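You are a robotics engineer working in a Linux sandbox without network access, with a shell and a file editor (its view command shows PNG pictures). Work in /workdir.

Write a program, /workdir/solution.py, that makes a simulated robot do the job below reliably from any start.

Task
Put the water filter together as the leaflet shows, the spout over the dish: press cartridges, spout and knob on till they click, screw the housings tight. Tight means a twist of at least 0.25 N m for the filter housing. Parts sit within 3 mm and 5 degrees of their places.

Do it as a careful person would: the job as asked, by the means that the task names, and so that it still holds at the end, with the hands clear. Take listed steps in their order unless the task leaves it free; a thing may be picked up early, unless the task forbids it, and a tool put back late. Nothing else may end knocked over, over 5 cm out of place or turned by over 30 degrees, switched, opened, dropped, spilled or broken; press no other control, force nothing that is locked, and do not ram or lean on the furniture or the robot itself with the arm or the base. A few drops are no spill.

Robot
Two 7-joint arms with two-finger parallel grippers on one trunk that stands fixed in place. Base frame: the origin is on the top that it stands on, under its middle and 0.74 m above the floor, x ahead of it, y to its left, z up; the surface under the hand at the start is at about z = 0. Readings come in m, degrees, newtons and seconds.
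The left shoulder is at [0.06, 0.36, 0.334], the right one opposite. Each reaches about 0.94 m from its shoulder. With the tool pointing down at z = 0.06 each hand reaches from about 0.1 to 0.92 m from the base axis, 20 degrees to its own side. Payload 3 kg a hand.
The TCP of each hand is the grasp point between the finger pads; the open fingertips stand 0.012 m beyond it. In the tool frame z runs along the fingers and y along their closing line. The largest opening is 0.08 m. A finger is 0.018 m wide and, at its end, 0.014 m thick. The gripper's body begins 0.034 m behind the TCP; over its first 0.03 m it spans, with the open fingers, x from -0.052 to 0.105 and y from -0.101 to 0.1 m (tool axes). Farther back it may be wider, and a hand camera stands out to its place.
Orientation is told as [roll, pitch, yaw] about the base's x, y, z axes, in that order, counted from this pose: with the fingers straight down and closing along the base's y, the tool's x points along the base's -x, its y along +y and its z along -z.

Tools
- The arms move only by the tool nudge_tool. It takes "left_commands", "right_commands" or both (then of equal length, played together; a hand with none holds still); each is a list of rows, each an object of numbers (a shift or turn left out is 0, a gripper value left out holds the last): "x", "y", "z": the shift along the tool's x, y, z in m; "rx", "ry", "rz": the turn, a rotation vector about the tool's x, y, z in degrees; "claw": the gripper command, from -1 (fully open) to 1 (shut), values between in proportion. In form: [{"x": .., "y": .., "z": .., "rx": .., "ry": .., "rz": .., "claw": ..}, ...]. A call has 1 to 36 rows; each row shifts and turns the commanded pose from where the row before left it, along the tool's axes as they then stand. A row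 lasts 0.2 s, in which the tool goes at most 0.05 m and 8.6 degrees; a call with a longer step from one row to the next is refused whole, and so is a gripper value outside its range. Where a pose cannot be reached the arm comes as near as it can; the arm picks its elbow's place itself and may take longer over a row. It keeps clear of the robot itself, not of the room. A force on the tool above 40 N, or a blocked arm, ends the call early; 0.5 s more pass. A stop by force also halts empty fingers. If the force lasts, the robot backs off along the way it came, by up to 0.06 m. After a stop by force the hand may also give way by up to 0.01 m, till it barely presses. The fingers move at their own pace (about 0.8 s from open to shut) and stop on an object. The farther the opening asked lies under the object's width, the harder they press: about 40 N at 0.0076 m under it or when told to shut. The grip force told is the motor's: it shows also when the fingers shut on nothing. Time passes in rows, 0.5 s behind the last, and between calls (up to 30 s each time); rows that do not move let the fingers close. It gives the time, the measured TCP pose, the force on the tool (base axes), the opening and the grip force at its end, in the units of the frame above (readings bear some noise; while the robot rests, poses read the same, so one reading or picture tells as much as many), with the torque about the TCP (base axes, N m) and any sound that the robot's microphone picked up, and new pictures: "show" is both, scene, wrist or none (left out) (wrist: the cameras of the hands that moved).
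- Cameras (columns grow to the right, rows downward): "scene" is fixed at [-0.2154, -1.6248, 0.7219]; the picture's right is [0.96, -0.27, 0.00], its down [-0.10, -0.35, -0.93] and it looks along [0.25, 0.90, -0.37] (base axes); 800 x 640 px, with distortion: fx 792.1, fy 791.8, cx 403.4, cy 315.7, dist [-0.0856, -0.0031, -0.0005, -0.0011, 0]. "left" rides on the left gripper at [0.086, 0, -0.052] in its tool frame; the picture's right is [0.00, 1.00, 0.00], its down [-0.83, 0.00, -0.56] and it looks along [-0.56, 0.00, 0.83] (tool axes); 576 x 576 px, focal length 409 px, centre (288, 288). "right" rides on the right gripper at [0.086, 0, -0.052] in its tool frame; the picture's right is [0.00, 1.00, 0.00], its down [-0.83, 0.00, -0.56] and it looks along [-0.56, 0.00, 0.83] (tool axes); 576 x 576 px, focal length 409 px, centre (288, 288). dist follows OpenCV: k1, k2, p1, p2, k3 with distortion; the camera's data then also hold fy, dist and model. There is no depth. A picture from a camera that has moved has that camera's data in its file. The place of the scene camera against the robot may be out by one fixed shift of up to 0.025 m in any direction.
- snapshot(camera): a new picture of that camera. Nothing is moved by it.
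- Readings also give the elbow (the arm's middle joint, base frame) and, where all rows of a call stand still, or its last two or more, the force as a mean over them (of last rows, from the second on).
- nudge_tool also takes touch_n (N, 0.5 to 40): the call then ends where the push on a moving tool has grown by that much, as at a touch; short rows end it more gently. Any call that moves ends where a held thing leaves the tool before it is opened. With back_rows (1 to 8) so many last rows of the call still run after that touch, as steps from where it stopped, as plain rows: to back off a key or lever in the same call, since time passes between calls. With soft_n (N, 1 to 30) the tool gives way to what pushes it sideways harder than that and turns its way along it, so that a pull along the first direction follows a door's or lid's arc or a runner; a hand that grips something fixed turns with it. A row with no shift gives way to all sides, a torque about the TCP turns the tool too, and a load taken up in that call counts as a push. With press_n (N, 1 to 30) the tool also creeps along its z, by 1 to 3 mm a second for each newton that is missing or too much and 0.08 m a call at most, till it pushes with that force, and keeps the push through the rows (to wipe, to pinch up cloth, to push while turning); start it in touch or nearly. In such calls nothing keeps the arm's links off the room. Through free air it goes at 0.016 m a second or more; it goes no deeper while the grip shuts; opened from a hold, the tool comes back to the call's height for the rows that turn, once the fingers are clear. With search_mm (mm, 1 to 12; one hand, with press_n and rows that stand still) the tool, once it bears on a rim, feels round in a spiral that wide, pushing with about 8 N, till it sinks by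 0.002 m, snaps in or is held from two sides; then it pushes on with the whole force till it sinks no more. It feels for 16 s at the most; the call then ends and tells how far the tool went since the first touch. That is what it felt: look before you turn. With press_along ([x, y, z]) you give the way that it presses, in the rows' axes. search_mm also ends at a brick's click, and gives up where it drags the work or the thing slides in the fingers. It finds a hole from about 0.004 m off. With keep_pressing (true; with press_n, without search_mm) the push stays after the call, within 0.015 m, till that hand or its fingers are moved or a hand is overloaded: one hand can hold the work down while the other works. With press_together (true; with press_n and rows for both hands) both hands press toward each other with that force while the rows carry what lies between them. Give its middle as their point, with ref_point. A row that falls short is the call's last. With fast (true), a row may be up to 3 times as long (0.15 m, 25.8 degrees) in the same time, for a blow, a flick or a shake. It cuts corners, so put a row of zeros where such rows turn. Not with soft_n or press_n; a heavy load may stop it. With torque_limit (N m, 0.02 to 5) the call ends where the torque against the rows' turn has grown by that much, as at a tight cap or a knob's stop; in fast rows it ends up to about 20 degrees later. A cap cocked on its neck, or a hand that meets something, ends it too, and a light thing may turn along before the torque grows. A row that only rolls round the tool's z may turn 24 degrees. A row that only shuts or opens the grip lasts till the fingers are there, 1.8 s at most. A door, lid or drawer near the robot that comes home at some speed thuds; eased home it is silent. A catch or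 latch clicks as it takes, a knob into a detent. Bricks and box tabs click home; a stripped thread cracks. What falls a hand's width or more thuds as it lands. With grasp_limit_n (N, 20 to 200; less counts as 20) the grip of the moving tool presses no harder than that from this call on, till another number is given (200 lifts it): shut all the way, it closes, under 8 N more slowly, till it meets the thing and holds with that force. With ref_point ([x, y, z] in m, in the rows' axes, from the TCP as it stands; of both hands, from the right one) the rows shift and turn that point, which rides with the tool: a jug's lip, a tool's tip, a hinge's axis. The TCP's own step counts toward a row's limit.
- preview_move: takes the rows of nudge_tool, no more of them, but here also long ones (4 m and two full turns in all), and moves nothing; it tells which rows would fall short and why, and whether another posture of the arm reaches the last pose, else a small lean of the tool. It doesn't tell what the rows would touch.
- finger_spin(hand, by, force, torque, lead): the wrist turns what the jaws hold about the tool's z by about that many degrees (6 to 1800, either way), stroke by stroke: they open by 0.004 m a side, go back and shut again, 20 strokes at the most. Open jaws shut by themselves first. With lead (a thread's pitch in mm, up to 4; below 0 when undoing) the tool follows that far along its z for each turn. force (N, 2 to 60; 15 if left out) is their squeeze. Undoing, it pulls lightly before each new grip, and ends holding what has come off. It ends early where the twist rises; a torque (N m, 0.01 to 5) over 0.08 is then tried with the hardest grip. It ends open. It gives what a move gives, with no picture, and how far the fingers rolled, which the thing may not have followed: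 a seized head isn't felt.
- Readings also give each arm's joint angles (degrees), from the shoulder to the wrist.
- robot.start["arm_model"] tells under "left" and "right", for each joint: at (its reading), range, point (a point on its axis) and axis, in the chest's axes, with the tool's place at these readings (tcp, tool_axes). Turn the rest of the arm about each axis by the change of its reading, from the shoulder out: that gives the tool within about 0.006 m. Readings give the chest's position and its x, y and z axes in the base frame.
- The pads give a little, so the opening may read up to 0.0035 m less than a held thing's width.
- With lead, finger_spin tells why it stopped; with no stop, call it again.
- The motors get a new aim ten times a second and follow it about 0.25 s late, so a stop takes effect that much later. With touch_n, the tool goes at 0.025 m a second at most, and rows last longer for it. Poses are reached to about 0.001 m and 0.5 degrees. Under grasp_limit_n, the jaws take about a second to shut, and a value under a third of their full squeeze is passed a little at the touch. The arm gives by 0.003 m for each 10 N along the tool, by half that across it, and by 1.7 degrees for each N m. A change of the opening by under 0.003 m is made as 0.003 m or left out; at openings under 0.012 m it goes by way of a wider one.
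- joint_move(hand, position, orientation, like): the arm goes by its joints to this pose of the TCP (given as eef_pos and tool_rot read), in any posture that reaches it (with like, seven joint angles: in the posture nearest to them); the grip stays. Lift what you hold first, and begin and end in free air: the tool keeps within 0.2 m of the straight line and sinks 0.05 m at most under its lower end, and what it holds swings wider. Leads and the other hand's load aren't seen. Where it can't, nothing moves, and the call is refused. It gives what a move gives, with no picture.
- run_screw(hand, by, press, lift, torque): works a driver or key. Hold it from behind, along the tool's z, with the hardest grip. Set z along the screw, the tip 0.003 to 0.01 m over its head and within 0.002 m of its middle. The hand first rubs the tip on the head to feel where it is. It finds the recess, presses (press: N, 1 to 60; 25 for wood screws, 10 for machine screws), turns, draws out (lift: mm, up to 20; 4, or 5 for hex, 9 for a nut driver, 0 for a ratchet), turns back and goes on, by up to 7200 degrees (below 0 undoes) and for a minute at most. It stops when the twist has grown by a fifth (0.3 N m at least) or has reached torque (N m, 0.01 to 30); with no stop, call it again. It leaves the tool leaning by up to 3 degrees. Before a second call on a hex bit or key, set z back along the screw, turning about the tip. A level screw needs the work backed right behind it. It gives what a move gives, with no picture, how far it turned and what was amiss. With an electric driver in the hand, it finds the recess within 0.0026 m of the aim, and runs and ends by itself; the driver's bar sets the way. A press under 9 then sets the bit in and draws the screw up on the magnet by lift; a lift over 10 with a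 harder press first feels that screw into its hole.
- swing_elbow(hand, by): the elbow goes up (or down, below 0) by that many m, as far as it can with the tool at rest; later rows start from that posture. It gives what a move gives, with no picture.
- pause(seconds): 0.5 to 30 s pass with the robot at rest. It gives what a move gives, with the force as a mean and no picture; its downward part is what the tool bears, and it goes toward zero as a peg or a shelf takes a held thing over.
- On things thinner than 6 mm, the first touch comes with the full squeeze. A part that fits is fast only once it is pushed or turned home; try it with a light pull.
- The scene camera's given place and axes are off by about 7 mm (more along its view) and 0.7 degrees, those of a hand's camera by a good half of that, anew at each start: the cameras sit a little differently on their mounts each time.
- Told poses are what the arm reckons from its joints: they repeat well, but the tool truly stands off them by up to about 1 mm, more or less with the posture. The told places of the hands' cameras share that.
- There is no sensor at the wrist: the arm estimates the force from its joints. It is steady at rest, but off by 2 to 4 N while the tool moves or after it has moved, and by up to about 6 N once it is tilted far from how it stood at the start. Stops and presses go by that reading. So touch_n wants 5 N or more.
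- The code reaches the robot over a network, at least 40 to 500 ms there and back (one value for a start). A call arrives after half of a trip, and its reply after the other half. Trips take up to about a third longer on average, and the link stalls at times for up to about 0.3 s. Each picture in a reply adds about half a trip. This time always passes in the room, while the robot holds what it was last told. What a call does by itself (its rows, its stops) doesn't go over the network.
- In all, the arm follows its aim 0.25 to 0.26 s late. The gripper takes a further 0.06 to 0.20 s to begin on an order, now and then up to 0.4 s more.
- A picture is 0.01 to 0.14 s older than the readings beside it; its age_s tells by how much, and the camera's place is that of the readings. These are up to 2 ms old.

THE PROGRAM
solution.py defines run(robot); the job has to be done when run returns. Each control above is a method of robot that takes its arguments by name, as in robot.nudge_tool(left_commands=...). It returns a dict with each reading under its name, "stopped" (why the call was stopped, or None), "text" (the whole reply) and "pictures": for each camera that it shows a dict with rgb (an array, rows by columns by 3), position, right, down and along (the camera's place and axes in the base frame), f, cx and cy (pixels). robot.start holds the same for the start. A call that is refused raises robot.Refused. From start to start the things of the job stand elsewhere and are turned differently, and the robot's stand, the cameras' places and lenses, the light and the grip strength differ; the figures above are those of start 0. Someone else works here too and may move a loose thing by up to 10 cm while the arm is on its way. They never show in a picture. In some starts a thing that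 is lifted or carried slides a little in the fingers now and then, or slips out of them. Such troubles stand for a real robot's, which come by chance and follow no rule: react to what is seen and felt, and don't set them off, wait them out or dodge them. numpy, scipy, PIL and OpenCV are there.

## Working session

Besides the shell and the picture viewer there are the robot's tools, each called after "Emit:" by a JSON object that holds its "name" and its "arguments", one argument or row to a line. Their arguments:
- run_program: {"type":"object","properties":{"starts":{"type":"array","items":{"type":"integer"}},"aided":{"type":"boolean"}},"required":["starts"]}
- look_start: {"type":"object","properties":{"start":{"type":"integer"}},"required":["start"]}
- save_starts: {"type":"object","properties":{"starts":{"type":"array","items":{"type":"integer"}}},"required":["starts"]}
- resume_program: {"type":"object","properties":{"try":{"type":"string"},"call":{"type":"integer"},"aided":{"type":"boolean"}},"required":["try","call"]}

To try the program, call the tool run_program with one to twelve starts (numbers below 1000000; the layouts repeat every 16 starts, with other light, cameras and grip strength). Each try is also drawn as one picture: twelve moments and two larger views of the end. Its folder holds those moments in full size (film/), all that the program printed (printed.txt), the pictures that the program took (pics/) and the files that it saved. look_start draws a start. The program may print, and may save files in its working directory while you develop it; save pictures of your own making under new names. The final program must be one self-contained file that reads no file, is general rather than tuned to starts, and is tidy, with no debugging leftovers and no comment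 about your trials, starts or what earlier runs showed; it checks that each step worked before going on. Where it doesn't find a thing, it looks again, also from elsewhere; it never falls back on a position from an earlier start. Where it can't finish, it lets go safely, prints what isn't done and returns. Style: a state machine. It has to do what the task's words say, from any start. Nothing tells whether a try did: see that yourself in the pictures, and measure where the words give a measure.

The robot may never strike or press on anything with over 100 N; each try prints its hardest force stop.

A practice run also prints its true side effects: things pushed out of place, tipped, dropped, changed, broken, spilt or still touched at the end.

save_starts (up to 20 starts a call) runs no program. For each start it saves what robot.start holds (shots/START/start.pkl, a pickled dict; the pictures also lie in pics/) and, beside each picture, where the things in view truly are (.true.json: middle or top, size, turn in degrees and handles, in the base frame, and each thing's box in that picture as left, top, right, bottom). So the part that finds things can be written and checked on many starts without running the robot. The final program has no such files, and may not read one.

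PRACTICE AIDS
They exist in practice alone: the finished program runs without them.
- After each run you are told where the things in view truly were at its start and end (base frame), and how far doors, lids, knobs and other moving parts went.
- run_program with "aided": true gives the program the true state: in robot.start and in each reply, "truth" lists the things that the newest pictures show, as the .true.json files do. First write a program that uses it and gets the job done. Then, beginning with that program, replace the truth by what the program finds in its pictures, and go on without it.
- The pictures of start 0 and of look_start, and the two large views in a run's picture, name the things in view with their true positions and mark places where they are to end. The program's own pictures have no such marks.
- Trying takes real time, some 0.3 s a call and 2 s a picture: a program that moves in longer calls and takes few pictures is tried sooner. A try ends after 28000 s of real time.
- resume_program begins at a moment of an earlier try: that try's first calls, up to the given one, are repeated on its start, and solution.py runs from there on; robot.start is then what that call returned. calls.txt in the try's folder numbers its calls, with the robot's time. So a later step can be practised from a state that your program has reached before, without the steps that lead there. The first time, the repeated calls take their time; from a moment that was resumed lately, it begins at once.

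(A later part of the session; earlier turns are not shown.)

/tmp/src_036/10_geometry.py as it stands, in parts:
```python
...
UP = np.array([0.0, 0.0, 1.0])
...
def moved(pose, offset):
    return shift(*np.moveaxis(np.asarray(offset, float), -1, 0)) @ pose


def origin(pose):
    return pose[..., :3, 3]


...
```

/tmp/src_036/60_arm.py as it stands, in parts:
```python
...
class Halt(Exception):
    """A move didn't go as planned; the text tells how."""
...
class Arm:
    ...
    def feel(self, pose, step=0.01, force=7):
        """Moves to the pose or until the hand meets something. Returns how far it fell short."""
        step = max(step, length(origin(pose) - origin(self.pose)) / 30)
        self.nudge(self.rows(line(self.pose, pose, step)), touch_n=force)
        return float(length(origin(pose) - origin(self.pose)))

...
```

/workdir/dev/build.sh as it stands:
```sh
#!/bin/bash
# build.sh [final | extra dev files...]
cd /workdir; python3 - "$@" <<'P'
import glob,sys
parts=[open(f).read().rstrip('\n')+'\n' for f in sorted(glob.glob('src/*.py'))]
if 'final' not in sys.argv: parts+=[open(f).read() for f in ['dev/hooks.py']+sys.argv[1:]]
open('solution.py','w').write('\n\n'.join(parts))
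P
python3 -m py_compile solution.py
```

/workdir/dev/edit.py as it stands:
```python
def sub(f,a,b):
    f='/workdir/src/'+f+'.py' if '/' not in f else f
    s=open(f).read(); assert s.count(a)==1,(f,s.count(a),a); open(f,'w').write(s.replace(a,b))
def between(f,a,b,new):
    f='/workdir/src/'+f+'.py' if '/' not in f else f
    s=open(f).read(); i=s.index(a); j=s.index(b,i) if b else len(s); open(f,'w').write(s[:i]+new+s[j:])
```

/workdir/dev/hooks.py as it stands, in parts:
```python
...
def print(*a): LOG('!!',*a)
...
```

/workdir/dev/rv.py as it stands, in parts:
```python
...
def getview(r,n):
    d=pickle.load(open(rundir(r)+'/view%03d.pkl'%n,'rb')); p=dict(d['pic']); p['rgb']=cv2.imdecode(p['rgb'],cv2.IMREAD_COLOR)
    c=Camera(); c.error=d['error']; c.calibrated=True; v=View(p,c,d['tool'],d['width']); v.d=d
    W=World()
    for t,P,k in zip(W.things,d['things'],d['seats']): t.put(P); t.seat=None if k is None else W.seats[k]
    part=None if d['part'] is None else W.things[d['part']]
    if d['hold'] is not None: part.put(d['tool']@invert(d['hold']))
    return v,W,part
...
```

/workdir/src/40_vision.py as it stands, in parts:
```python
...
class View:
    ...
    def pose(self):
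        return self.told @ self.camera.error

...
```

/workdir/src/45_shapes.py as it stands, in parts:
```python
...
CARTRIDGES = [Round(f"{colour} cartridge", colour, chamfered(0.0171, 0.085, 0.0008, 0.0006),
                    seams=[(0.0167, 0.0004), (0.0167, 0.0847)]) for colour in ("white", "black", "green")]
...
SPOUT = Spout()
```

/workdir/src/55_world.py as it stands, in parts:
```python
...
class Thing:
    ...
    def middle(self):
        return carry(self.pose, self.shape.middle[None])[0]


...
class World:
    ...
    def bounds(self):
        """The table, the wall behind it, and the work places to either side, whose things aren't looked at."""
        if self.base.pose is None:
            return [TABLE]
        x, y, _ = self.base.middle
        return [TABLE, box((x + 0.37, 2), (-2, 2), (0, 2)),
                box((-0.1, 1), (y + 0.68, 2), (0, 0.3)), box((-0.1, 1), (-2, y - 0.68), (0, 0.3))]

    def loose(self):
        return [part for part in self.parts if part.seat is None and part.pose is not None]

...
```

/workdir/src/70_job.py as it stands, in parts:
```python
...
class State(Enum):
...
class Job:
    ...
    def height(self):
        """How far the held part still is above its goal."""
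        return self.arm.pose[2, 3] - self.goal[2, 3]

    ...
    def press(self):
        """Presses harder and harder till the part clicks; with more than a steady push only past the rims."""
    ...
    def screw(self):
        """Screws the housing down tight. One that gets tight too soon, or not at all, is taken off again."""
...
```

```bash
cd /workdir; python3 - <<'E'
import sys; sys.path.insert(0,'dev')
from edit import *
between('70_job','''    def press(self):''','''    def screw(self):''','''    def press(self):
        """Presses harder and harder till the part clicks; with more than a steady push only past the rims.

        A cartridge that stays high a second time is taken to be past them, hanging lower than it seems.
        """
        arm, seat = self.arm, self.plan.target.seat
        for force in (15, 22, 30, 30):
            if not arm.clicked:
                arm.press(force)
        entered = self.height() < seat.entered or seat.shape in CARTRIDGES and self.failed_tries > 0
        for step in (0.0008, 0.0016, 0.003):
            if entered and not arm.clicked:
                arm.feel(moved(arm.pose, -0.024 * UP), step, 40)
        if not arm.clicked:
            raise Halt(f"the {seat.shape.name} doesn't click")
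        return State.RELEASE

''')
E
bash dev/build.sh; cat runs/0[34]*/log.txt | grep -o "heard:.*" | sort | uniq -c; cat runs/0[34]*/log.txt | grep "^!! Setback" | sed 's/row [0-9]* ([a-z]* hand)//; s/\(white\|black\|green\) cart/cart/' | cut -c1-100 | sort | uniq -c | sort -rn | head -40
for r in 03[6-9] 04; do rm -rf runs/${r}*/pics; done; du -sh runs
```

```text
    375 heard: snap
     54 heard: thud
      3 heard: thud, thud
     97 !! Setback: stopped in : the held thing left the tool; the commanded pose is now the measured one
     28 !! Setback: the housing isn't where it was
     21 !! Setback: there is no way to the spout
     21 !! Setback: the dish isn't where it was
     21 !! Setback: _seatfit() takes from 5 to 6 positional arguments but 7 were given
     20 !! Setback: the fingers met something
     18 !! Setback: the way is out of reach
     17 !! Setback: there is no way to the cartridge
     17 !! Setback: the arm fell short
     14 !! Setback: it found no way there; nothing moved
     12 !! Setback: the place isn't free
     11 !! Setback: the cartridge isn't where it was
     10 !! Setback: the seal ring isn't on its seat
      6 !! Setback: the seal ring isn't in the fingers
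      6 !! Setback: the cartridge doesn't click
      4 !! Setback: no cartridge is found
      3 !! Setback: there is no way to the dish
      3 !! Setback: the way on is out of reach
      3 !! Setback: the spout isn't in the fingers
      3 !! Setback: the spout doesn't click
      3 !! Setback: the housing isn't where it was put
      3 !! Setback: the housing doesn't screw down
      3 !! Setback: the dish isn't in the fingers
      3 !! Setback: no seal ring is found
      2 !! Setback: there is no way to the seal ring
      2 !! Setback: the dish isn't on its seat
      2 !! Setback: stopped in : the force on the tool passed its limit at 40 N (the readings are from after
      2 !! Setback: stopped in : the arm was blocked (arm near the robot's body); the commanded pose is now 
      2 !! Setback: CHAOS cartridge at [0.01 0.05 0.12]
      1 !! Setback: the spout isn't where it was put
      1 !! Setback: the spout has slid in the fingers
      1 !! Setback: the spout can't be carried on
      1 !! Setback: the seal ring isn't where it was
      1 !! Setback: the seal ring doesn't go onto its seat
      1 !! Setback: the housing isn't in the fingers
      1 !! Setback: the dish has slid in the fingers
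      1 !! Setback: the dish has left its seat
      1 !! Setback: the dish doesn't go onto its seat
      1 !! Setback: the cartridge isn't where it was put
      1 !! Setback: CHAOS spout at [0.12 0.08 0.24]
9.6G	runs
```

Emit:
{"name": "run_program", "arguments": {
  "starts": [152,153,154,155,156,157,158,159,160,161,162,163],
  "aided": true
}}

```text
start 152: the program ran to its end; ended at 1704 s after 734 calls; force stops 0; side effects: none; picture: runs/042_start152/film.png
truly, at the start (base frame, m): seal ring middle [0.5, -0.196, 0.004], turned 17.0 degrees; seal ring middle [0.232, -0.12, 0.004], turned 38.0 degrees; seal ring middle [0.204, -0.015, 0.004], turned 6.0 degrees; drip dish middle [0.109, -0.245, 0.01], turned -4.0 degrees; sediment cartridge middle [0.494, -0.039, 0.017], turned 100.0 degrees; filter housing middle [0.272, 0.125, 0.028], turned 32.0 degrees; carbon cartridge middle [0.484, 0.073, 0.017], turned 11.0 degrees; filter housing middle [0.439, 0.143, 0.028], turned 10.0 degrees; mineral cartridge middle [0.119, 0.143, 0.017], turned 24.0 degrees; filter housing middle [0.409, 0.256, 0.028], turned -81.0 degrees; spout middle [0.392, -0.521, 0.009], turned -150.0 degrees; tap knob middle [0.318, 0.003, 0.013], turned -37.0 degrees; leaflet middle [0.666, -0.103, 0.133], turned -89.0 degrees; spout rest middle [0.325, -0.426, 0.014], turned -114.0 degrees
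truly, at the end (base frame, m): seal ring middle [0.418, -0.149, 0.034], turned 21.0 degrees; seal ring middle [0.418, -0.066, 0.034], turned 39.0 degrees; seal ring middle [0.418, 0.02, 0.034], turned 5.0 degrees; drip dish middle [0.39, -0.222, 0.032], turned -117.0 degrees; filter housing middle [0.418, 0.02, 0.087], turned 148.0 degrees; filter housing middle [0.418, -0.065, 0.087], turned 163.0 degrees; filter housing middle [0.418, -0.15, 0.087], turned 143.0 degrees; spout middle [0.421, -0.222, 0.105], turned -89.0 degrees; tap knob middle [0.43, -0.278, 0.043], turned 54.0 degrees
setbacks 5 open 0

start 153: the program ran to its end; ended at 1310 s after 558 calls; force stops 1, the hardest at 40 N; side effects: none; picture: runs/042_start153/film.png
truly, at the start (base frame, m): seal ring middle [0.5, 0.154, 0.004], turned 32.0 degrees; seal ring middle [0.249, 0.15, 0.004], turned 155.0 degrees; seal ring middle [0.498, -0.078, 0.004], turned 168.0 degrees; drip dish middle [0.302, -0.37, 0.01], turned -4.0 degrees; sediment cartridge middle [0.282, 0.008, 0.017], turned -120.0 degrees; filter housing middle [0.361, 0.161, 0.028], turned -171.0 degrees; carbon cartridge middle [0.326, 0.351, 0.017], turned -114.0 degrees; filter housing middle [0.498, 0.305, 0.028], turned 169.0 degrees; mineral cartridge middle [0.167, 0.103, 0.017], turned 147.0 degrees; filter housing middle [0.189, 0.255, 0.028], turned -108.0 degrees; spout middle [0.512, -0.007, 0.014], turned 77.0 degrees; tap knob middle [0.44, -0.448, 0.013], turned 105.0 degrees; leaflet middle [0.669, -0.06, 0.133], turned -90.0 degrees
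truly, at the end (base frame, m): seal ring middle [0.418, 0.07, 0.034], turned 32.0 degrees; seal ring middle [0.419, -0.015, 0.034], turned 155.0 degrees; seal ring middle [0.418, -0.1, 0.034], turned 164.0 degrees; drip dish middle [0.39, -0.172, 0.032], turned 101.0 degrees; filter housing middle [0.418, 0.07, 0.087], turned 118.0 degrees; filter housing middle [0.418, -0.015, 0.087], turned -121.0 degrees; filter housing middle [0.418, -0.1, 0.087], turned 143.0 degrees; spout middle [0.421, -0.173, 0.105], turned -88.0 degrees; tap knob middle [0.43, -0.228, 0.043], turned 61.0 degrees
setbacks 0 open 0

start 154: the program ran to its end; ended at 1769 s after 725 calls; force stops 1, the hardest at 40 N; side effects: none; picture: runs/042_start154/film.png
truly, at the start (base frame, m): seal ring middle [0.198, 0.112, 0.004], turned -96.0 degrees; seal ring middle [0.128, -0.118, 0.004], turned -31.0 degrees; seal ring middle [0.202, 0.021, 0.004], turned 180.0 degrees; drip dish middle [0.496, -0.134, 0.01], turned 124.0 degrees; sediment cartridge middle [0.201, 0.349, 0.017], turned -107.0 degrees; filter housing middle [0.256, 0.212, 0.028], turned 7.0 degrees; carbon cartridge middle [0.337, 0.308, 0.017], turned -100.0 degrees; filter housing middle [0.517, 0.233, 0.028], turned 94.0 degrees; mineral cartridge middle [0.303, 0.064, 0.017], turned -55.0 degrees; filter housing middle [0.097, 0.181, 0.028], turned 5.0 degrees; spout middle [0.219, -0.106, 0.009], turned 49.0 degrees; tap knob middle [0.508, 0.025, 0.013], turned 164.0 degrees; leaflet middle [0.669, -0.005, 0.133], turned -91.0 degrees; spout rest middle [0.4, -0.25, 0.014], turned -90.0 degrees
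truly, at the end (base frame, m): seal ring middle [0.418, 0.17, 0.034], turned 124.0 degrees; seal ring middle [0.418, 0.085, 0.034], turned -18.0 degrees; seal ring middle [0.418, 0.0, 0.034], turned 179.0 degrees; drip dish middle [0.389, -0.073, 0.032], turned 154.0 degrees; filter housing middle [0.418, 0.17, 0.087], turned -147.0 degrees; filter housing middle [0.418, 0.085, 0.087], turned -138.0 degrees; filter housing middle [0.418, 0.0, 0.087], turned 172.0 degrees; spout middle [0.421, -0.072, 0.105], turned -89.0 degrees; tap knob middle [0.43, -0.128, 0.043], turned 149.0 degrees
setbacks 3 open 0

start 155: the program ran to its end; ended at 1428 s after 549 calls; force stops 0; side effects: none; picture: runs/042_start155/film.png
truly, at the start (base frame, m): seal ring middle [0.248, 0.044, 0.004], turned -7.0 degrees; seal ring middle [0.182, -0.059, 0.004], turned -52.0 degrees; seal ring middle [0.306, -0.1, 0.004], turned 95.0 degrees; drip dish middle [0.306, -0.303, 0.01], turned -94.0 degrees; sediment cartridge middle [0.327, -0.006, 0.017], turned -86.0 degrees; filter housing middle [0.308, 0.164, 0.028], turned -172.0 degrees; carbon cartridge middle [0.512, 0.242, 0.017], turned -63.0 degrees; filter housing middle [0.329, 0.31, 0.028], turned -142.0 degrees; mineral cartridge middle [0.331, 0.079, 0.043], turned 179.0 degrees; spout middle [0.18, -0.17, 0.009], turned -154.0 degrees; tap knob middle [0.524, -0.107, 0.013], turned 123.0 degrees; leaflet middle [0.663, -0.108, 0.133], turned -88.0 degrees; spout rest middle [0.4, -0.35, 0.014], turned -90.0 degrees
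truly, at the end (base frame, m): seal ring middle [0.417, 0.071, 0.034], turned -4.0 degrees; seal ring middle [0.417, -0.016, 0.034], turned -48.0 degrees; seal ring middle [0.418, -0.1, 0.034], turned 94.0 degrees; drip dish middle [0.389, -0.171, 0.032], turned -140.0 degrees; filter housing middle [0.418, -0.1, 0.087], turned -122.0 degrees; filter housing middle [0.418, -0.015, 0.087], turned 164.0 degrees; filter housing middle [0.418, 0.07, 0.087], turned 102.0 degrees; spout middle [0.421, -0.172, 0.105], turned -90.0 degrees; tap knob middle [0.43, -0.228, 0.043], turned 48.0 degrees
setbacks 0 open 0

start 156: the program ran to its end; ended at 1289 s after 563 calls; force stops 0; side effects: none; picture: runs/042_start156/film.png
truly, at the start (base frame, m): seal ring middle [0.293, -0.167, 0.004], turned 147.0 degrees; seal ring middle [0.515, -0.125, 0.004], turned -162.0 degrees; seal ring middle [0.513, -0.265, 0.004], turned 6.0 degrees; drip dish middle [0.195, -0.278, 0.01], turned -122.0 degrees; sediment cartridge middle [0.228, 0.224, 0.017], turned -21.0 degrees; filter housing middle [0.587, 0.253, 0.028], turned -45.0 degrees; carbon cartridge middle [0.195, -0.033, 0.017], turned 178.0 degrees; filter housing middle [0.205, 0.297, 0.028], turned -91.0 degrees; mineral cartridge middle [0.291, 0.079, 0.017], turned 68.0 degrees; filter housing middle [0.405, 0.241, 0.028], turned -147.0 degrees; spout middle [0.49, -0.133, 0.075], turned 162.0 degrees; tap knob middle [0.188, -0.101, 0.013], turned 96.0 degrees; leaflet middle [0.669, -0.06, 0.133], turned -90.0 degrees; spout rest middle [0.4, -0.35, 0.014], turned -90.0 degrees
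truly, at the end (base frame, m): seal ring middle [0.417, -0.1, 0.034], turned -169.0 degrees; seal ring middle [0.418, 0.071, 0.034], turned -158.0 degrees; seal ring middle [0.418, -0.015, 0.034], turned 5.0 degrees; drip dish middle [0.389, -0.173, 0.032], turned 160.0 degrees; filter housing middle [0.418, -0.015, 0.087], turned 178.0 degrees; filter housing middle [0.418, -0.1, 0.087], turned 101.0 degrees; filter housing middle [0.418, 0.07, 0.087], turned 164.0 degrees; spout middle [0.421, -0.172, 0.105], turned -90.0 degrees; tap knob middle [0.43, -0.228, 0.043], turned 80.0 degrees
setbacks 2 open 0

start 157: the program ran to its end; ended at 1641 s after 715 calls; force stops 0; side effects: none; picture: runs/042_start157/film.png
truly, at the start (base frame, m): seal ring middle [0.507, 0.211, 0.004], turned -77.0 degrees; seal ring middle [0.153, 0.144, 0.004], turned -96.0 degrees; drip dish middle [0.2, -0.228, 0.01], turned -48.0 degrees; sediment cartridge middle [0.555, 0.42, 0.017], turned 142.0 degrees; filter housing middle [0.432, 0.523, 0.028], turned 95.0 degrees; carbon cartridge middle [0.386, 0.407, 0.017], turned -136.0 degrees; filter housing middle [0.268, 0.349, 0.028], turned 136.0 degrees; mineral cartridge middle [0.199, 0.471, 0.017], turned -137.0 degrees; filter housing middle [0.289, 0.215, 0.028], turned 82.0 degrees; spout middle [0.479, -0.229, 0.015], turned -124.0 degrees; tap knob middle [0.546, -0.135, 0.013], turned -99.0 degrees; leaflet middle [0.669, 0.14, 0.133], turned -90.0 degrees; spout rest middle [0.47, -0.179, 0.014], turned -90.0 degrees
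truly, at the end (base frame, m): seal ring middle [0.418, 0.185, 0.034], turned -75.0 degrees; seal ring middle [0.418, 0.27, 0.034], turned -116.0 degrees; seal ring middle [0.418, 0.1, 0.034], turned 78.0 degrees; drip dish middle [0.2, -0.228, 0.01], turned -48.0 degrees; filter housing middle [0.758, 0.483, 0.028], turned 116.0 degrees; carbon cartridge middle [0.418, 0.185, 0.073], turned 56.0 degrees; filter housing middle [0.418, 0.1, 0.087], turned 84.0 degrees; filter housing middle [0.418, 0.27, 0.087], turned -121.0 degrees; spout middle [0.479, -0.229, 0.015], turned -124.0 degrees; tap knob middle [0.546, -0.135, 0.013], turned -99.0 degrees
setbacks 9 open 4

start 158: the program ran to its end; ended at 2677 s after 1172 calls; force stops 10, the hardest at 48 N; side effects: none; picture: runs/042_start158/film.png
truly, at the start (base frame, m): seal ring middle [0.187, 0.276, 0.004], turned 7.0 degrees; seal ring middle [0.21, -0.338, 0.004], turned -98.0 degrees; seal ring middle [0.315, 0.009, 0.004], turned -175.0 degrees; drip dish middle [0.421, -0.495, 0.01], turned -106.0 degrees; carbon cartridge middle [0.173, 0.039, 0.017], turned -134.0 degrees; filter housing middle [0.52, 0.139, 0.028], turned 160.0 degrees; spout middle [0.179, -0.192, 0.009], turned 69.0 degrees; tap knob middle [0.274, -0.072, 0.013], turned 140.0 degrees; leaflet middle [0.586, -0.154, 0.133], turned -97.0 degrees; spout rest middle [0.4, -0.35, 0.014], turned -90.0 degrees
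truly, at the end (base frame, m): seal ring middle [0.417, 0.07, 0.034], turned 7.0 degrees; seal ring middle [0.418, -0.1, 0.034], turned -102.0 degrees; seal ring middle [0.417, -0.015, 0.034], turned -177.0 degrees; drip dish middle [0.389, -0.171, 0.032], turned -137.0 degrees; filter housing middle [0.418, 0.07, 0.087], turned -118.0 degrees; filter housing middle [0.418, -0.1, 0.087], turned -118.0 degrees; filter housing middle [0.418, -0.015, 0.087], turned 159.0 degrees; spout middle [0.421, -0.172, 0.105], turned -90.0 degrees; tap knob middle [0.43, -0.228, 0.043], turned 34.0 degrees; tea basket middle [0.3, 0.85, 0.031], turned -90.0 degrees
setbacks 18 open 0

start 159: the program ran to its end; ended at 1430 s after 607 calls; force stops 2, the hardest at 40 N; side effects: none; picture: runs/042_start159/film.png
truly, at the start (base frame, m): seal ring middle [0.3, -0.075, 0.004], turned -16.0 degrees; seal ring middle [0.217, 0.167, 0.004], turned 130.0 degrees; seal ring middle [0.238, -0.329, 0.004], turned -137.0 degrees; drip dish middle [0.33, -0.47, 0.01], turned 25.0 degrees; sediment cartridge middle [0.299, 0.055, 0.017], turned -76.0 degrees; filter housing middle [0.304, 0.282, 0.028], turned -177.0 degrees; carbon cartridge middle [0.545, 0.37, 0.017], turned -66.0 degrees; filter housing middle [0.057, 0.2, 0.028], turned 134.0 degrees; mineral cartridge middle [0.162, 0.028, 0.017], turned -88.0 degrees; filter housing middle [0.428, 0.283, 0.028], turned 120.0 degrees; spout middle [0.313, -0.147, 0.015], turned -95.0 degrees; tap knob middle [0.504, -0.132, 0.013], turned 19.0 degrees; leaflet middle [0.655, -0.027, 0.133], turned -87.0 degrees; spout rest middle [0.4, -0.35, 0.014], turned -90.0 degrees
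truly, at the end (base frame, m): seal ring middle [0.418, -0.015, 0.034], turned -20.0 degrees; seal ring middle [0.417, 0.07, 0.034], turned 130.0 degrees; seal ring middle [0.418, -0.099, 0.034], turned -137.0 degrees; drip dish middle [0.388, -0.172, 0.032], turned 10.0 degrees; filter housing middle [0.418, -0.015, 0.087], turned -151.0 degrees; filter housing middle [0.418, -0.1, 0.087], turned -104.0 degrees; filter housing middle [0.418, 0.07, 0.087], turned -121.0 degrees; spout middle [0.421, -0.172, 0.105], turned -90.0 degrees; tap knob middle [0.43, -0.228, 0.043], turned 154.0 degrees; tea basket middle [0.3, 0.85, 0.031], turned -90.0 degrees
setbacks 3 open 0

start 160: the program ran to its end; ended at 1594 s after 652 calls; force stops 0; side effects: none; picture: runs/042_start160/film.png
truly, at the start (base frame, m): seal ring middle [0.191, -0.5, 0.004], turned -36.0 degrees; seal ring middle [0.212, -0.297, 0.004], turned -8.0 degrees; drip dish middle [0.302, -0.499, 0.01], turned -41.0 degrees; sediment cartridge middle [0.461, 0.128, 0.017], turned -101.0 degrees; filter housing middle [0.082, 0.22, 0.028], turned -9.0 degrees; filter housing middle [0.142, 0.055, 0.028], turned -158.0 degrees; mineral cartridge middle [0.327, 0.322, 0.017], turned 171.0 degrees; filter housing middle [0.504, 0.273, 0.028], turned -45.0 degrees; spout middle [0.419, -0.09, 0.075], turned -102.0 degrees; tap knob middle [0.267, -0.135, 0.013], turned 117.0 degrees; leaflet middle [0.619, -0.11, 0.133], turned -90.0 degrees; spout rest middle [0.35, -0.4, 0.014], turned -90.0 degrees
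truly, at the end (base frame, m): seal ring middle [0.367, -0.065, 0.034], turned 160.0 degrees; seal ring middle [0.368, 0.02, 0.034], turned -35.0 degrees; seal ring middle [0.368, -0.15, 0.034], turned 32.0 degrees; drip dish middle [0.339, -0.221, 0.032], turned -85.0 degrees; filter housing middle [0.368, -0.15, 0.087], turned -167.0 degrees; filter housing middle [0.368, 0.02, 0.087], turned -107.0 degrees; filter housing middle [0.368, -0.065, 0.087], turned -153.0 degrees; spout middle [0.371, -0.222, 0.105], turned -90.0 degrees; tap knob middle [0.38, -0.278, 0.043], turned -107.0 degrees
setbacks 4 open 0

start 161: the program ran to its end; ended at 1586 s after 651 calls; force stops 0; side effects: none; picture: runs/042_start161/film.png
truly, at the start (base frame, m): seal ring middle [0.292, 0.124, 0.004], turned 83.0 degrees; seal ring middle [0.157, 0.012, 0.004], turned -34.0 degrees; drip dish middle [0.188, -0.243, 0.01], turned -17.0 degrees; sediment cartridge middle [0.362, 0.441, 0.017], turned -44.0 degrees; filter housing middle [0.54, 0.433, 0.028], turned 37.0 degrees; carbon cartridge middle [0.532, 0.186, 0.017], turned 49.0 degrees; filter housing middle [0.231, 0.337, 0.028], turned -122.0 degrees; mineral cartridge middle [0.513, 0.118, 0.017], turned -173.0 degrees; filter housing middle [0.407, 0.317, 0.028], turned 147.0 degrees; spout middle [0.441, -0.259, 0.016], turned 103.0 degrees; tap knob middle [0.274, 0.018, 0.013], turned 118.0 degrees; leaflet middle [0.669, 0.04, 0.133], turned -90.0 degrees
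truly, at the end (base frame, m): seal ring middle [0.418, 0.084, 0.034], turned 87.0 degrees; seal ring middle [0.418, 0.169, 0.034], turned 0.0 degrees; seal ring middle [0.418, 0.0, 0.034], turned -34.0 degrees; drip dish middle [0.389, -0.072, 0.032], turned -76.0 degrees; filter housing middle [0.418, 0.17, 0.087], turned -9.0 degrees; filter housing middle [0.418, 0.0, 0.087], turned 118.0 degrees; filter housing middle [0.418, 0.085, 0.087], turned -18.0 degrees; spout middle [0.421, -0.072, 0.105], turned -90.0 degrees; tap knob middle [0.43, -0.128, 0.043], turned 14.0 degrees
setbacks 3 open 0

start 162: the program ran to its end; ended at 1379 s after 592 calls; force stops 2, the hardest at 40 N; side effects: none; picture: runs/042_start162/film.png
truly, at the start (base frame, m): seal ring middle [0.295, 0.059, 0.004], turned -179.0 degrees; seal ring middle [0.207, 0.16, 0.004], turned -176.0 degrees; seal ring middle [0.285, -0.042, 0.004], turned 69.0 degrees; drip dish middle [0.227, -0.223, 0.01], turned 39.0 degrees; sediment cartridge middle [0.393, 0.419, 0.017], turned -68.0 degrees; filter housing middle [0.344, 0.264, 0.028], turned 43.0 degrees; carbon cartridge middle [0.492, 0.195, 0.017], turned 86.0 degrees; filter housing middle [0.192, 0.27, 0.028], turned 107.0 degrees; mineral cartridge middle [0.499, 0.04, 0.017], turned 158.0 degrees; filter housing middle [0.596, 0.344, 0.028], turned 89.0 degrees; spout middle [0.36, -0.396, 0.009], turned 144.0 degrees; tap knob middle [0.594, -0.237, 0.013], turned -81.0 degrees; spout rest middle [0.406, -0.293, 0.014], turned -91.0 degrees; leaflet middle [0.659, 0.042, 0.133], turned -88.0 degrees
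truly, at the end (base frame, m): seal ring middle [0.417, 0.085, 0.034], turned -178.0 degrees; seal ring middle [0.419, 0.17, 0.034], turned -177.0 degrees; seal ring middle [0.418, -0.001, 0.034], turned 68.0 degrees; drip dish middle [0.389, -0.071, 0.032], turned 56.0 degrees; filter housing middle [0.418, 0.0, 0.087], turned -118.0 degrees; filter housing middle [0.418, 0.085, 0.087], turned -118.0 degrees; filter housing middle [0.418, 0.17, 0.087], turned 172.0 degrees; spout middle [0.421, -0.072, 0.105], turned -90.0 degrees; tap knob middle [0.43, -0.128, 0.043], turned -21.0 degrees
setbacks 1 open 0

start 163: the program ran to its end; ended at 1408 s after 630 calls; force stops 0; side effects: none; picture: runs/042_start163/film.png
truly, at the start (base frame, m): seal ring middle [0.505, -0.182, 0.004], turned 110.0 degrees; seal ring middle [0.128, 0.105, 0.004], turned -111.0 degrees; seal ring middle [0.181, -0.096, 0.004], turned -127.0 degrees; drip dish middle [0.297, -0.396, 0.01], turned -145.0 degrees; sediment cartridge middle [0.161, -0.001, 0.017], turned -155.0 degrees; filter housing middle [0.34, 0.287, 0.028], turned 91.0 degrees; carbon cartridge middle [0.299, 0.125, 0.017], turned -32.0 degrees; filter housing middle [0.439, 0.203, 0.028], turned -131.0 degrees; filter housing middle [0.217, 0.305, 0.028], turned 61.0 degrees; spout middle [0.301, -0.184, 0.009], turned 98.0 degrees; spout rest middle [0.4, -0.35, 0.014], turned -90.0 degrees; leaflet middle [0.674, -0.083, 0.133], turned -91.0 degrees
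truly, at the end (base frame, m): seal ring middle [0.418, -0.099, 0.034], turned 110.0 degrees; seal ring middle [0.418, 0.069, 0.034], turned -113.0 degrees; seal ring middle [0.418, -0.015, 0.034], turned -128.0 degrees; drip dish middle [0.39, -0.172, 0.032], turned 156.0 degrees; filter housing middle [0.418, -0.015, 0.087], turned -151.0 degrees; filter housing middle [0.418, 0.07, 0.087], turned 163.0 degrees; filter housing middle [0.418, -0.1, 0.087], turned -170.0 degrees; spout middle [0.421, -0.172, 0.105], turned -90.0 degrees; tap knob middle [0.43, -0.228, 0.043], turned -135.0 degrees
setbacks 2 open 0
```

```bash
cd /workdir; grep -v "seatfit\|hop err\|orient" runs/042_start157/log.txt | awk '/PLAN.*housing.*/{p=1} p' | cut -c1-150 | tail -62
```

```text
PLAN 984s left housing at [0.433 0.523 0.028] grip z82 tilt 48 -> up
   v75 appro d(-0.7 -1.3 0.0) turn 0 sup 0.92 truth-fit (-0.2 1.2 -0.2)
   width 0.0553
   v76 fit housi d(-0.7 -0.1 0.9) rot[0 1 0] sup 0.76 truth-fit (-1.2 -1.2 -0.2)
   feel off (0.3 -1.5 6.8)
   v77 check d(0.9 -1.8 0.0) turn 0 sup 0.60 truth-fit (-0.9 -0.3 -0.0)
PLAN 1031s left housing at [0.431 0.508 0.049] grip z92 tilt 0 -> seat
   v78 appro d(-0.0 -0.8 -0.0) turn 0 sup 0.81 truth-fit (-0.8 0.5 -0.0)
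   width 0.0553
   stopped: stopped in row 14 (left hand): the held thing left the tool; the commanded pose is now the measured one
   heard: thud
!! Setback: stopped in row 14 (left hand): the held thing left the tool; the commanded pose is now the measured one
   (v79 in carry)
RECOVER
   feel off (0.0 0.0 0.0)
LOOK_AGAIN
SURVEY
SURVEYED ['white', 'black', 'green'] missing [] base (410.3 130.2 -0.0) ['(-3.3 -0.3 -8.4)', '(1.3 -6.8 2.0)']
PLAN 1166s left housing at [0.733 0.469 0.049] grip z82 tilt 48 -> up
   v98 appro d(1.5 -0.9 0.0) turn 0 sup 0.07 truth-fit (23.2 15.0 -21.0)
!! Setback: the housing isn't where it was
   (v99 in approach)
LOOK_AGAIN
NO PLAN
NO PLAN
!! Setback: there is no way to the housing
   (v104 in choose)
SURVEY
SURVEYED ['white', 'black', 'green'] missing [] base (410.3 130.2 -0.0) ['(-3.3 -0.3 -8.4)', '(1.3 -6.8 2.0)']
PLAN 1301s left housing at [0.735 0.471 0.052] grip z30 tilt 90 -> lie
   v119 appro d(-6.1 -0.5 -0.0) turn 0 sup 0.05 truth-fit (29.3 12.7 -24.3)
!! Setback: the housing isn't where it was
   (v120 in approach)
LOOK_AGAIN
NO PLAN
NO PLAN
!! Setback: there is no way to the housing
   (v125 in choose)
SURVEY
SURVEYED ['white', 'black', 'green'] missing ['housing'] base (410.3 130.2 -0.0) ['(-3.3 -0.3 -8.4)', '(1.3 -6.8 2.0)']
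!! Setback: no housing is found
   (v140 in choose)
SURVEY
SURVEYED ['white', 'black', 'green'] missing [] base (410.3 130.2 -0.0) ['(-3.3 -0.3 -8.4)', '(1.3 -6.8 2.0)']
PLAN 1530s left housing at [0.733 0.469 0.049] grip z82 tilt 48 -> up
   v155 appro d(3.0 -1.7 0.0) turn 0 sup 0.08 truth-fit (21.7 15.5 -21.0)
   width 0.0000
!! Setback: the housing isn't in the fingers
   (v156 in grasp)
RECOVER
   feel off (-0.3 -0.4 -0.1)
LOOK_AGAIN
NO PLAN
NO PLAN
!! Setback: there is no way to the housing
   (v161 in choose)
LEAVE
!! Not done: a housing isn't fitted.
!! Not done: a dish isn't fitted.
!! Not done: a spout isn't fitted.
!! Not done: a knob isn't fitted.
END clock 1637 real 2212
```

```bash
cd /workdir; grep -E "^PLAN|^!!|thud|SURVEY$|NO PLAN" runs/042_start158/log.txt | cut -c1-125 | sed 's/; the commanded.*//'
```

```text
SURVEY
PLAN 150s left seal ring at [0.315 0.009 0.004] grip z16 tilt 0 -> seat
PLAN 186s left seal ring at [ 0.211 -0.339  0.004] grip z18 tilt 12 -> seat
PLAN 226s right seal ring at [0.188 0.275 0.004] grip z18 tilt 12 -> seat
!! Setback: the way is out of reach
PLAN 249s right seal ring at [0.188 0.275 0.004] grip z18 tilt 12 -> seat
PLAN 278s left white cartridge at [0.383 0.324 0.017] grip z69 tilt 48 -> up
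PLAN 332s right white cartridge at [0.389 0.309 0.042] grip z52 tilt 0 -> seat
!! Setback: stopped in row 7 (right hand): the held thing left the tool
PLAN 404s left white cartridge at [0.397 0.309 0.042] grip z52 tilt 0 -> seat
!! Setback: stopped in row 11 (left hand): the held thing left the tool
SURVEY
PLAN 519s push right green cartridge at [0.325 0.1   0.017] [-0.022 -0.046  0.   ] [-0.26  0.02 -0.97]
!! Setback: the fingers met something
PLAN 590s push left green cartridge at [0.324 0.101 0.017] [-0.023 -0.046  0.   ] [-0.17  0.19 -0.97]
!! Setback: the fingers met something
PLAN 660s push right green cartridge at [0.325 0.1   0.017] [-0.022 -0.046  0.   ] [-0.26  0.02 -0.97]
!! Setback: the fingers met something
PLAN 707s push left green cartridge at [0.324 0.101 0.017] [-0.023 -0.046  0.   ] [-0.17  0.19 -0.97]
!! Setback: the fingers met something
PLAN 776s push right green cartridge at [0.325 0.101 0.017] [-0.023 -0.046  0.   ] [-0.26  0.02 -0.97]
!! Setback: the fingers met something
PLAN 823s push left green cartridge at [0.324 0.101 0.017] [-0.023 -0.046 -0.   ] [-0.17  0.19 -0.97]
!! Setback: the fingers met something
PLAN 891s right housing at [0.304 0.196 0.028] grip z82 tilt 90 -> lie
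!! Setback: the housing isn't where it was
PLAN 973s right housing at [0.406 0.178 0.028] grip z68 tilt 75 -> lie
PLAN 1018s push right green cartridge at [0.325 0.1   0.017] [ 0.023  0.046 -0.   ] [ 0.  0. -1.]
PLAN 1088s left green cartridge at [0.332 0.144 0.017] grip z55 tilt 60 -> up
PLAN 1128s left green cartridge at [0.53  0.29  0.042] grip z52 tilt 0 -> seat
PLAN 1169s left housing at [ 0.186 -0.069  0.028] grip z82 tilt 75 -> lie
PLAN 1211s left black cartridge at [0.174 0.038 0.017] grip z55 tilt 60 -> up
!! Setback: stopped in row 5 (left hand): the held thing left the tool
PLAN 1297s right black cartridge at [0.173 0.037 0.017] grip z55 tilt 75 -> up
PLAN 1347s right black cartridge at [0.191 0.03  0.043] grip z52 tilt 0 -> up
PLAN 1380s right black cartridge at [0.27  0.088 0.042] grip z52 tilt 0 -> up
PLAN 1410s right black cartridge at [0.19  0.009 0.042] grip z52 tilt 0 -> up
PLAN 1440s right black cartridge at [0.25  0.089 0.042] grip z52 tilt 0 -> up
NO PLAN
NO PLAN
!! Setback: there is no way to the white cartridge
SURVEY
PLAN 1534s right white cartridge at [0.416 0.03  0.075] grip z52 tilt 0 -> seat
PLAN 1573s right white cartridge at [0.416 0.03  0.075] grip z52 tilt 0 -> seat
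!! Setback: the white cartridge doesn't click
!! Setback: the white cartridge doesn't click
!! Setback: the white cartridge doesn't click
!! Setback: the white cartridge isn't where it was put
PLAN 1731s right black cartridge at [ 0.19  -0.013  0.043] grip z52 tilt 0 -> seat
PLAN 1768s left white cartridge at [0.254 0.092 0.017] grip z69 tilt 48 -> up
PLAN 1822s left white cartridge at [0.25  0.089 0.042] grip z52 tilt 0 -> seat
PLAN 1862s left housing at [0.521 0.138 0.028] grip z68 tilt 75 -> up
!! Setback: stopped in row 6 (left hand): the held thing left the tool
PLAN 1918s right housing at [0.533 0.169 0.028] grip z82 tilt 75 -> up
PLAN 1962s right housing at [ 0.189 -0.011  0.049] grip z92 tilt 0 -> seat
PLAN 2066s left housing at [0.561 0.305 0.028] grip z82 tilt 48 -> up
PLAN 2115s left housing at [0.53  0.289 0.049] grip z92 tilt 0 -> seat
PLAN 2218s right housing at [0.397 0.344 0.028] grip z82 tilt 60 -> up
   heard: thud
!! Setback: stopped in row 5 (right hand): the held thing left the tool
PLAN 2305s left housing at [0.534 0.23  0.028] grip z82 tilt 60 -> up
PLAN 2343s left housing at [0.53  0.229 0.049] grip z92 tilt 0 -> seat
PLAN 2436s right dish at [ 0.422 -0.496  0.01 ] grip z24 tilt 20 -> seat
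PLAN 2496s left spout at [ 0.179 -0.193  0.008] grip z90 tilt 80 -> up
PLAN 2553s right spout at [0.366 0.225 0.075] grip z125 tilt 0 -> seat
PLAN 2607s right knob at [ 0.275 -0.072  0.013] grip z19 tilt 10 -> seat
```

```bash
cd /workdir; grep -v "seatfit\|hop err\|orient" runs/042_start158/log.txt | awk '/PLAN 404s/,/PLAN 660s/' | cut -c1-130; grep -v "seatfit\|hop err" runs/042_start158/log.txt | awk '/PLAN 1534s/,/PLAN 1731s/' | grep -v "stopped\|press\|feel" | cut -c1-130; python3 dev/rv.py x 042_start157:79 042_start157:98 042_start157:101 042_start157:103; python3 - <<'E'
import cv2
im=cv2.imread('/workdir/v/a.png'); cv2.imwrite('/workdir/v/a.png',cv2.resize(im,None,fx=0.8,fy=0.8,interpolation=cv2.INTER_AREA))
E
```

```text
PLAN 404s left white cartridge at [0.397 0.309 0.042] grip z52 tilt 0 -> seat
   v40 appro d(-0.3 -0.2 -0.0) turn 0 sup 0.85 truth-fit (-1.4 0.5 0.5)
   width 0.0330
   stopped: stopped in row 11 (left hand): the held thing left the tool; the commanded pose is now the measured one
!! Setback: stopped in row 11 (left hand): the held thing left the tool; the commanded pose is now the measured one
   (v41 in carry)
RECOVER
   feel off (-0.8 -0.1 -0.1)
LOOK_AGAIN
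SURVEY
SURVEYED ['white', 'black', 'green'] missing [] base (410.9 -70.6 0.0) ['(1.1 -0.4 -2.9)', '(0.7 -3.3 0.8)']
PLAN 519s push right green cartridge at [0.325 0.1   0.017] [-0.022 -0.046  0.   ] [-0.26  0.02 -0.97]
   width 0.0000
   v60 appro d(-1.1 0.1 0.0) turn 0 sup 0.82 truth-fit (0.1 0.7 -0.1)
   feel off (0.4 0.9 40.4)
!! Setback: the fingers met something
   (v61 in approach)
RECOVER
   width 0.0000
   feel off (-0.6 -0.5 -0.7)
LOOK_AGAIN
PLAN 590s push left green cartridge at [0.324 0.101 0.017] [-0.023 -0.046  0.   ] [-0.17  0.19 -0.97]
   width 0.0000
   v66 appro d(0.9 -0.6 0.0) turn 0 sup 0.65 truth-fit (-1.3 1.0 -0.1)
   feel off (0.5 -1.1 40.4)
!! Setback: the fingers met something
   (v67 in approach)
RECOVER
   width 0.0000
   feel off (-1.2 0.2 -1.1)
LOOK_AGAIN
PLAN 660s push right green cartridge at [0.325 0.1   0.017] [-0.022 -0.046  0.   ] [-0.26  0.02 -0.97]
PLAN 1534s right white cartridge at [0.416 0.03  0.075] grip z52 tilt 0 -> seat
   v159 appro d(-0.2 -0.4 -0.0) turn 2 sup 0.48 truth-fit (-0.5 -5.9 -6.2)
PLAN 1573s right white cartridge at [0.416 0.03  0.075] grip z52 tilt 0 -> seat
   v160 appro d(-0.5 -0.7 -0.0) turn 3 sup 0.50 truth-fit (-0.1 -5.2 -6.2)
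   width 0.0311
   v161 fit white d(1.4 -0.7 -4.6) rot[0 2 0] sup 0.24 truth-fit (-0.4 -2.2 -12.6)
!! Setback: the white cartridge doesn't click
RECOVER
   v163 fit white d(1.0 1.0 -0.0) rot[0 1 0] sup 0.08 truth-fit (-0.8 -4.7 -2.7)
!! Setback: the white cartridge doesn't click
RECOVER
   v165 fit white d(1.4 -0.7 -0.0) rot[0 1 0] sup 0.09 truth-fit (-2.7 -2.7 -1.0)
!! Setback: the white cartridge doesn't click
RECOVER
   v167 fit white d(0.5 -0.2 -0.0) rot[0 0 0] sup 0.04 truth-fit (-4.1 -3.3 1.8)
   v168 check d(-2.8 4.4 -0.0) turn 0 sup 0.21 truth-fit (6.8 -1.8 -25.5)
!! Setback: the white cartridge isn't where it was put
LOOK_AGAIN
   orient white -0.32
PLAN 1731s right black cartridge at [ 0.19  -0.013  0.043] grip z52 tilt 0 -> seat
```

View /workdir/v/a.png

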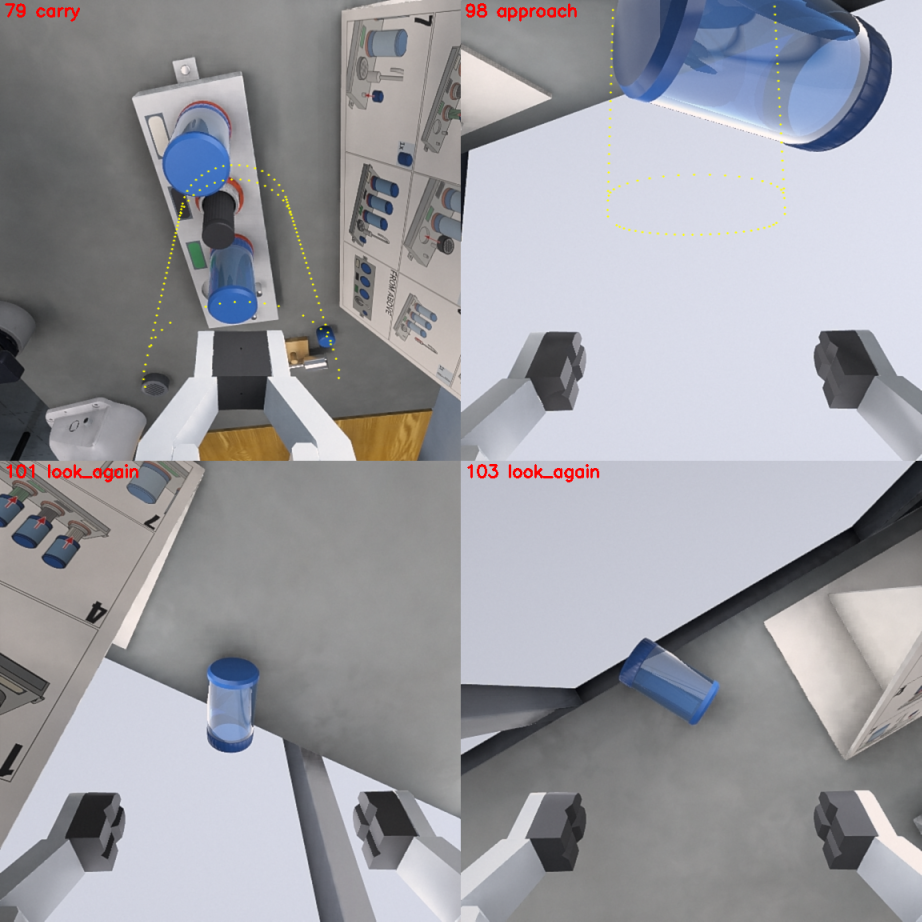

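```bash
cd /workdir
python3 dev/rv.py x 042_start158:61 042_start158:63 042_start158:160 042_start158:161; python3 - <<'E'
import cv2,sys
im=cv2.imread('/workdir/v/a.png'); cv2.imwrite('/workdir/v/a.png',cv2.resize(im,None,fx=0.8,fy=0.8,interpolation=cv2.INTER_AREA))
sys.path.insert(0,'dev')
from rv import *
for n in (61,63,160):
    v,W,part=getview('042_start158',n)
    print(n,'tcp',origin(v.tool).round(3))
    print('  model',[(p.shape.name[:5],p.middle.round(3).tolist(),p.pose[:3,2].round(2).tolist()) for p in W.loose() if p.shape.height>0.05 and p.shape is not SPOUT and p.middle[1]>0])
    print('  truth',[(t['name'][:9],t['centre']) for t in v.d['truth'] if 'cartr' in t['name'] or 'hous' in t['name']])
E
```

```text
61 tcp [0.354 0.158 0.065]
  model [('housi', [0.304, 0.196, 0.028], [-0.89, 0.46, -0.0]), ('housi', [0.521, 0.138, 0.028], [0.94, -0.34, 0.0]), ('white', [0.416, 0.027, 0.071], [-0.05, -0.39, 0.92]), ('black', [0.174, 0.038, 0.017], [-0.69, -0.73, -0.0]), ('green', [0.324, 0.1, 0.017], [0.44, 0.9, 0.0])]
  truth [('sediment ', [0.415, 0.024, 0.069]), ('filter ho', [0.185, -0.068, 0.028]), ('carbon ca', [0.173, 0.039, 0.017]), ('filter ho', [0.404, 0.177, 0.028]), ('mineral c', [0.324, 0.101, 0.017]), ('filter ho', [0.52, 0.139, 0.028])]
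63 tcp [0.377 0.009 0.229]
  model [('housi', [0.304, 0.196, 0.028], [-0.89, 0.46, -0.0]), ('housi', [0.521, 0.138, 0.028], [0.94, -0.34, 0.0]), ('white', [0.416, 0.027, 0.071], [-0.05, -0.39, 0.92]), ('black', [0.174, 0.038, 0.017], [-0.69, -0.73, -0.0])]
  truth [('sediment ', [0.415, 0.024, 0.069]), ('filter ho', [0.185, -0.068, 0.028]), ('carbon ca', [0.173, 0.039, 0.017]), ('filter ho', [0.404, 0.176, 0.027]), ('mineral c', [0.324, 0.101, 0.017]), ('filter ho', [0.52, 0.139, 0.028])]
160 tcp [0.416 0.032 0.144]
  model [('housi', [0.521, 0.138, 0.028], [0.94, -0.34, 0.0]), ('housi', [0.397, 0.344, 0.028], [-0.51, -0.86, -0.0]), ('housi', [0.561, 0.305, 0.028], [0.25, -0.97, 0.0]), ('white', [0.416, 0.03, 0.075], [-0.02, 0.31, 0.95])]
  truth [('sediment ', [0.415, 0.024, 0.069]), ('filter ho', [0.559, 0.306, 0.028]), ('carbon ca', [0.19, -0.012, 0.043]), ('filter ho', [0.396, 0.344, 0.028]), ('mineral c', [0.418, -0.1, 0.073]), ('filter ho', [0.52, 0.139, 0.028])]
```

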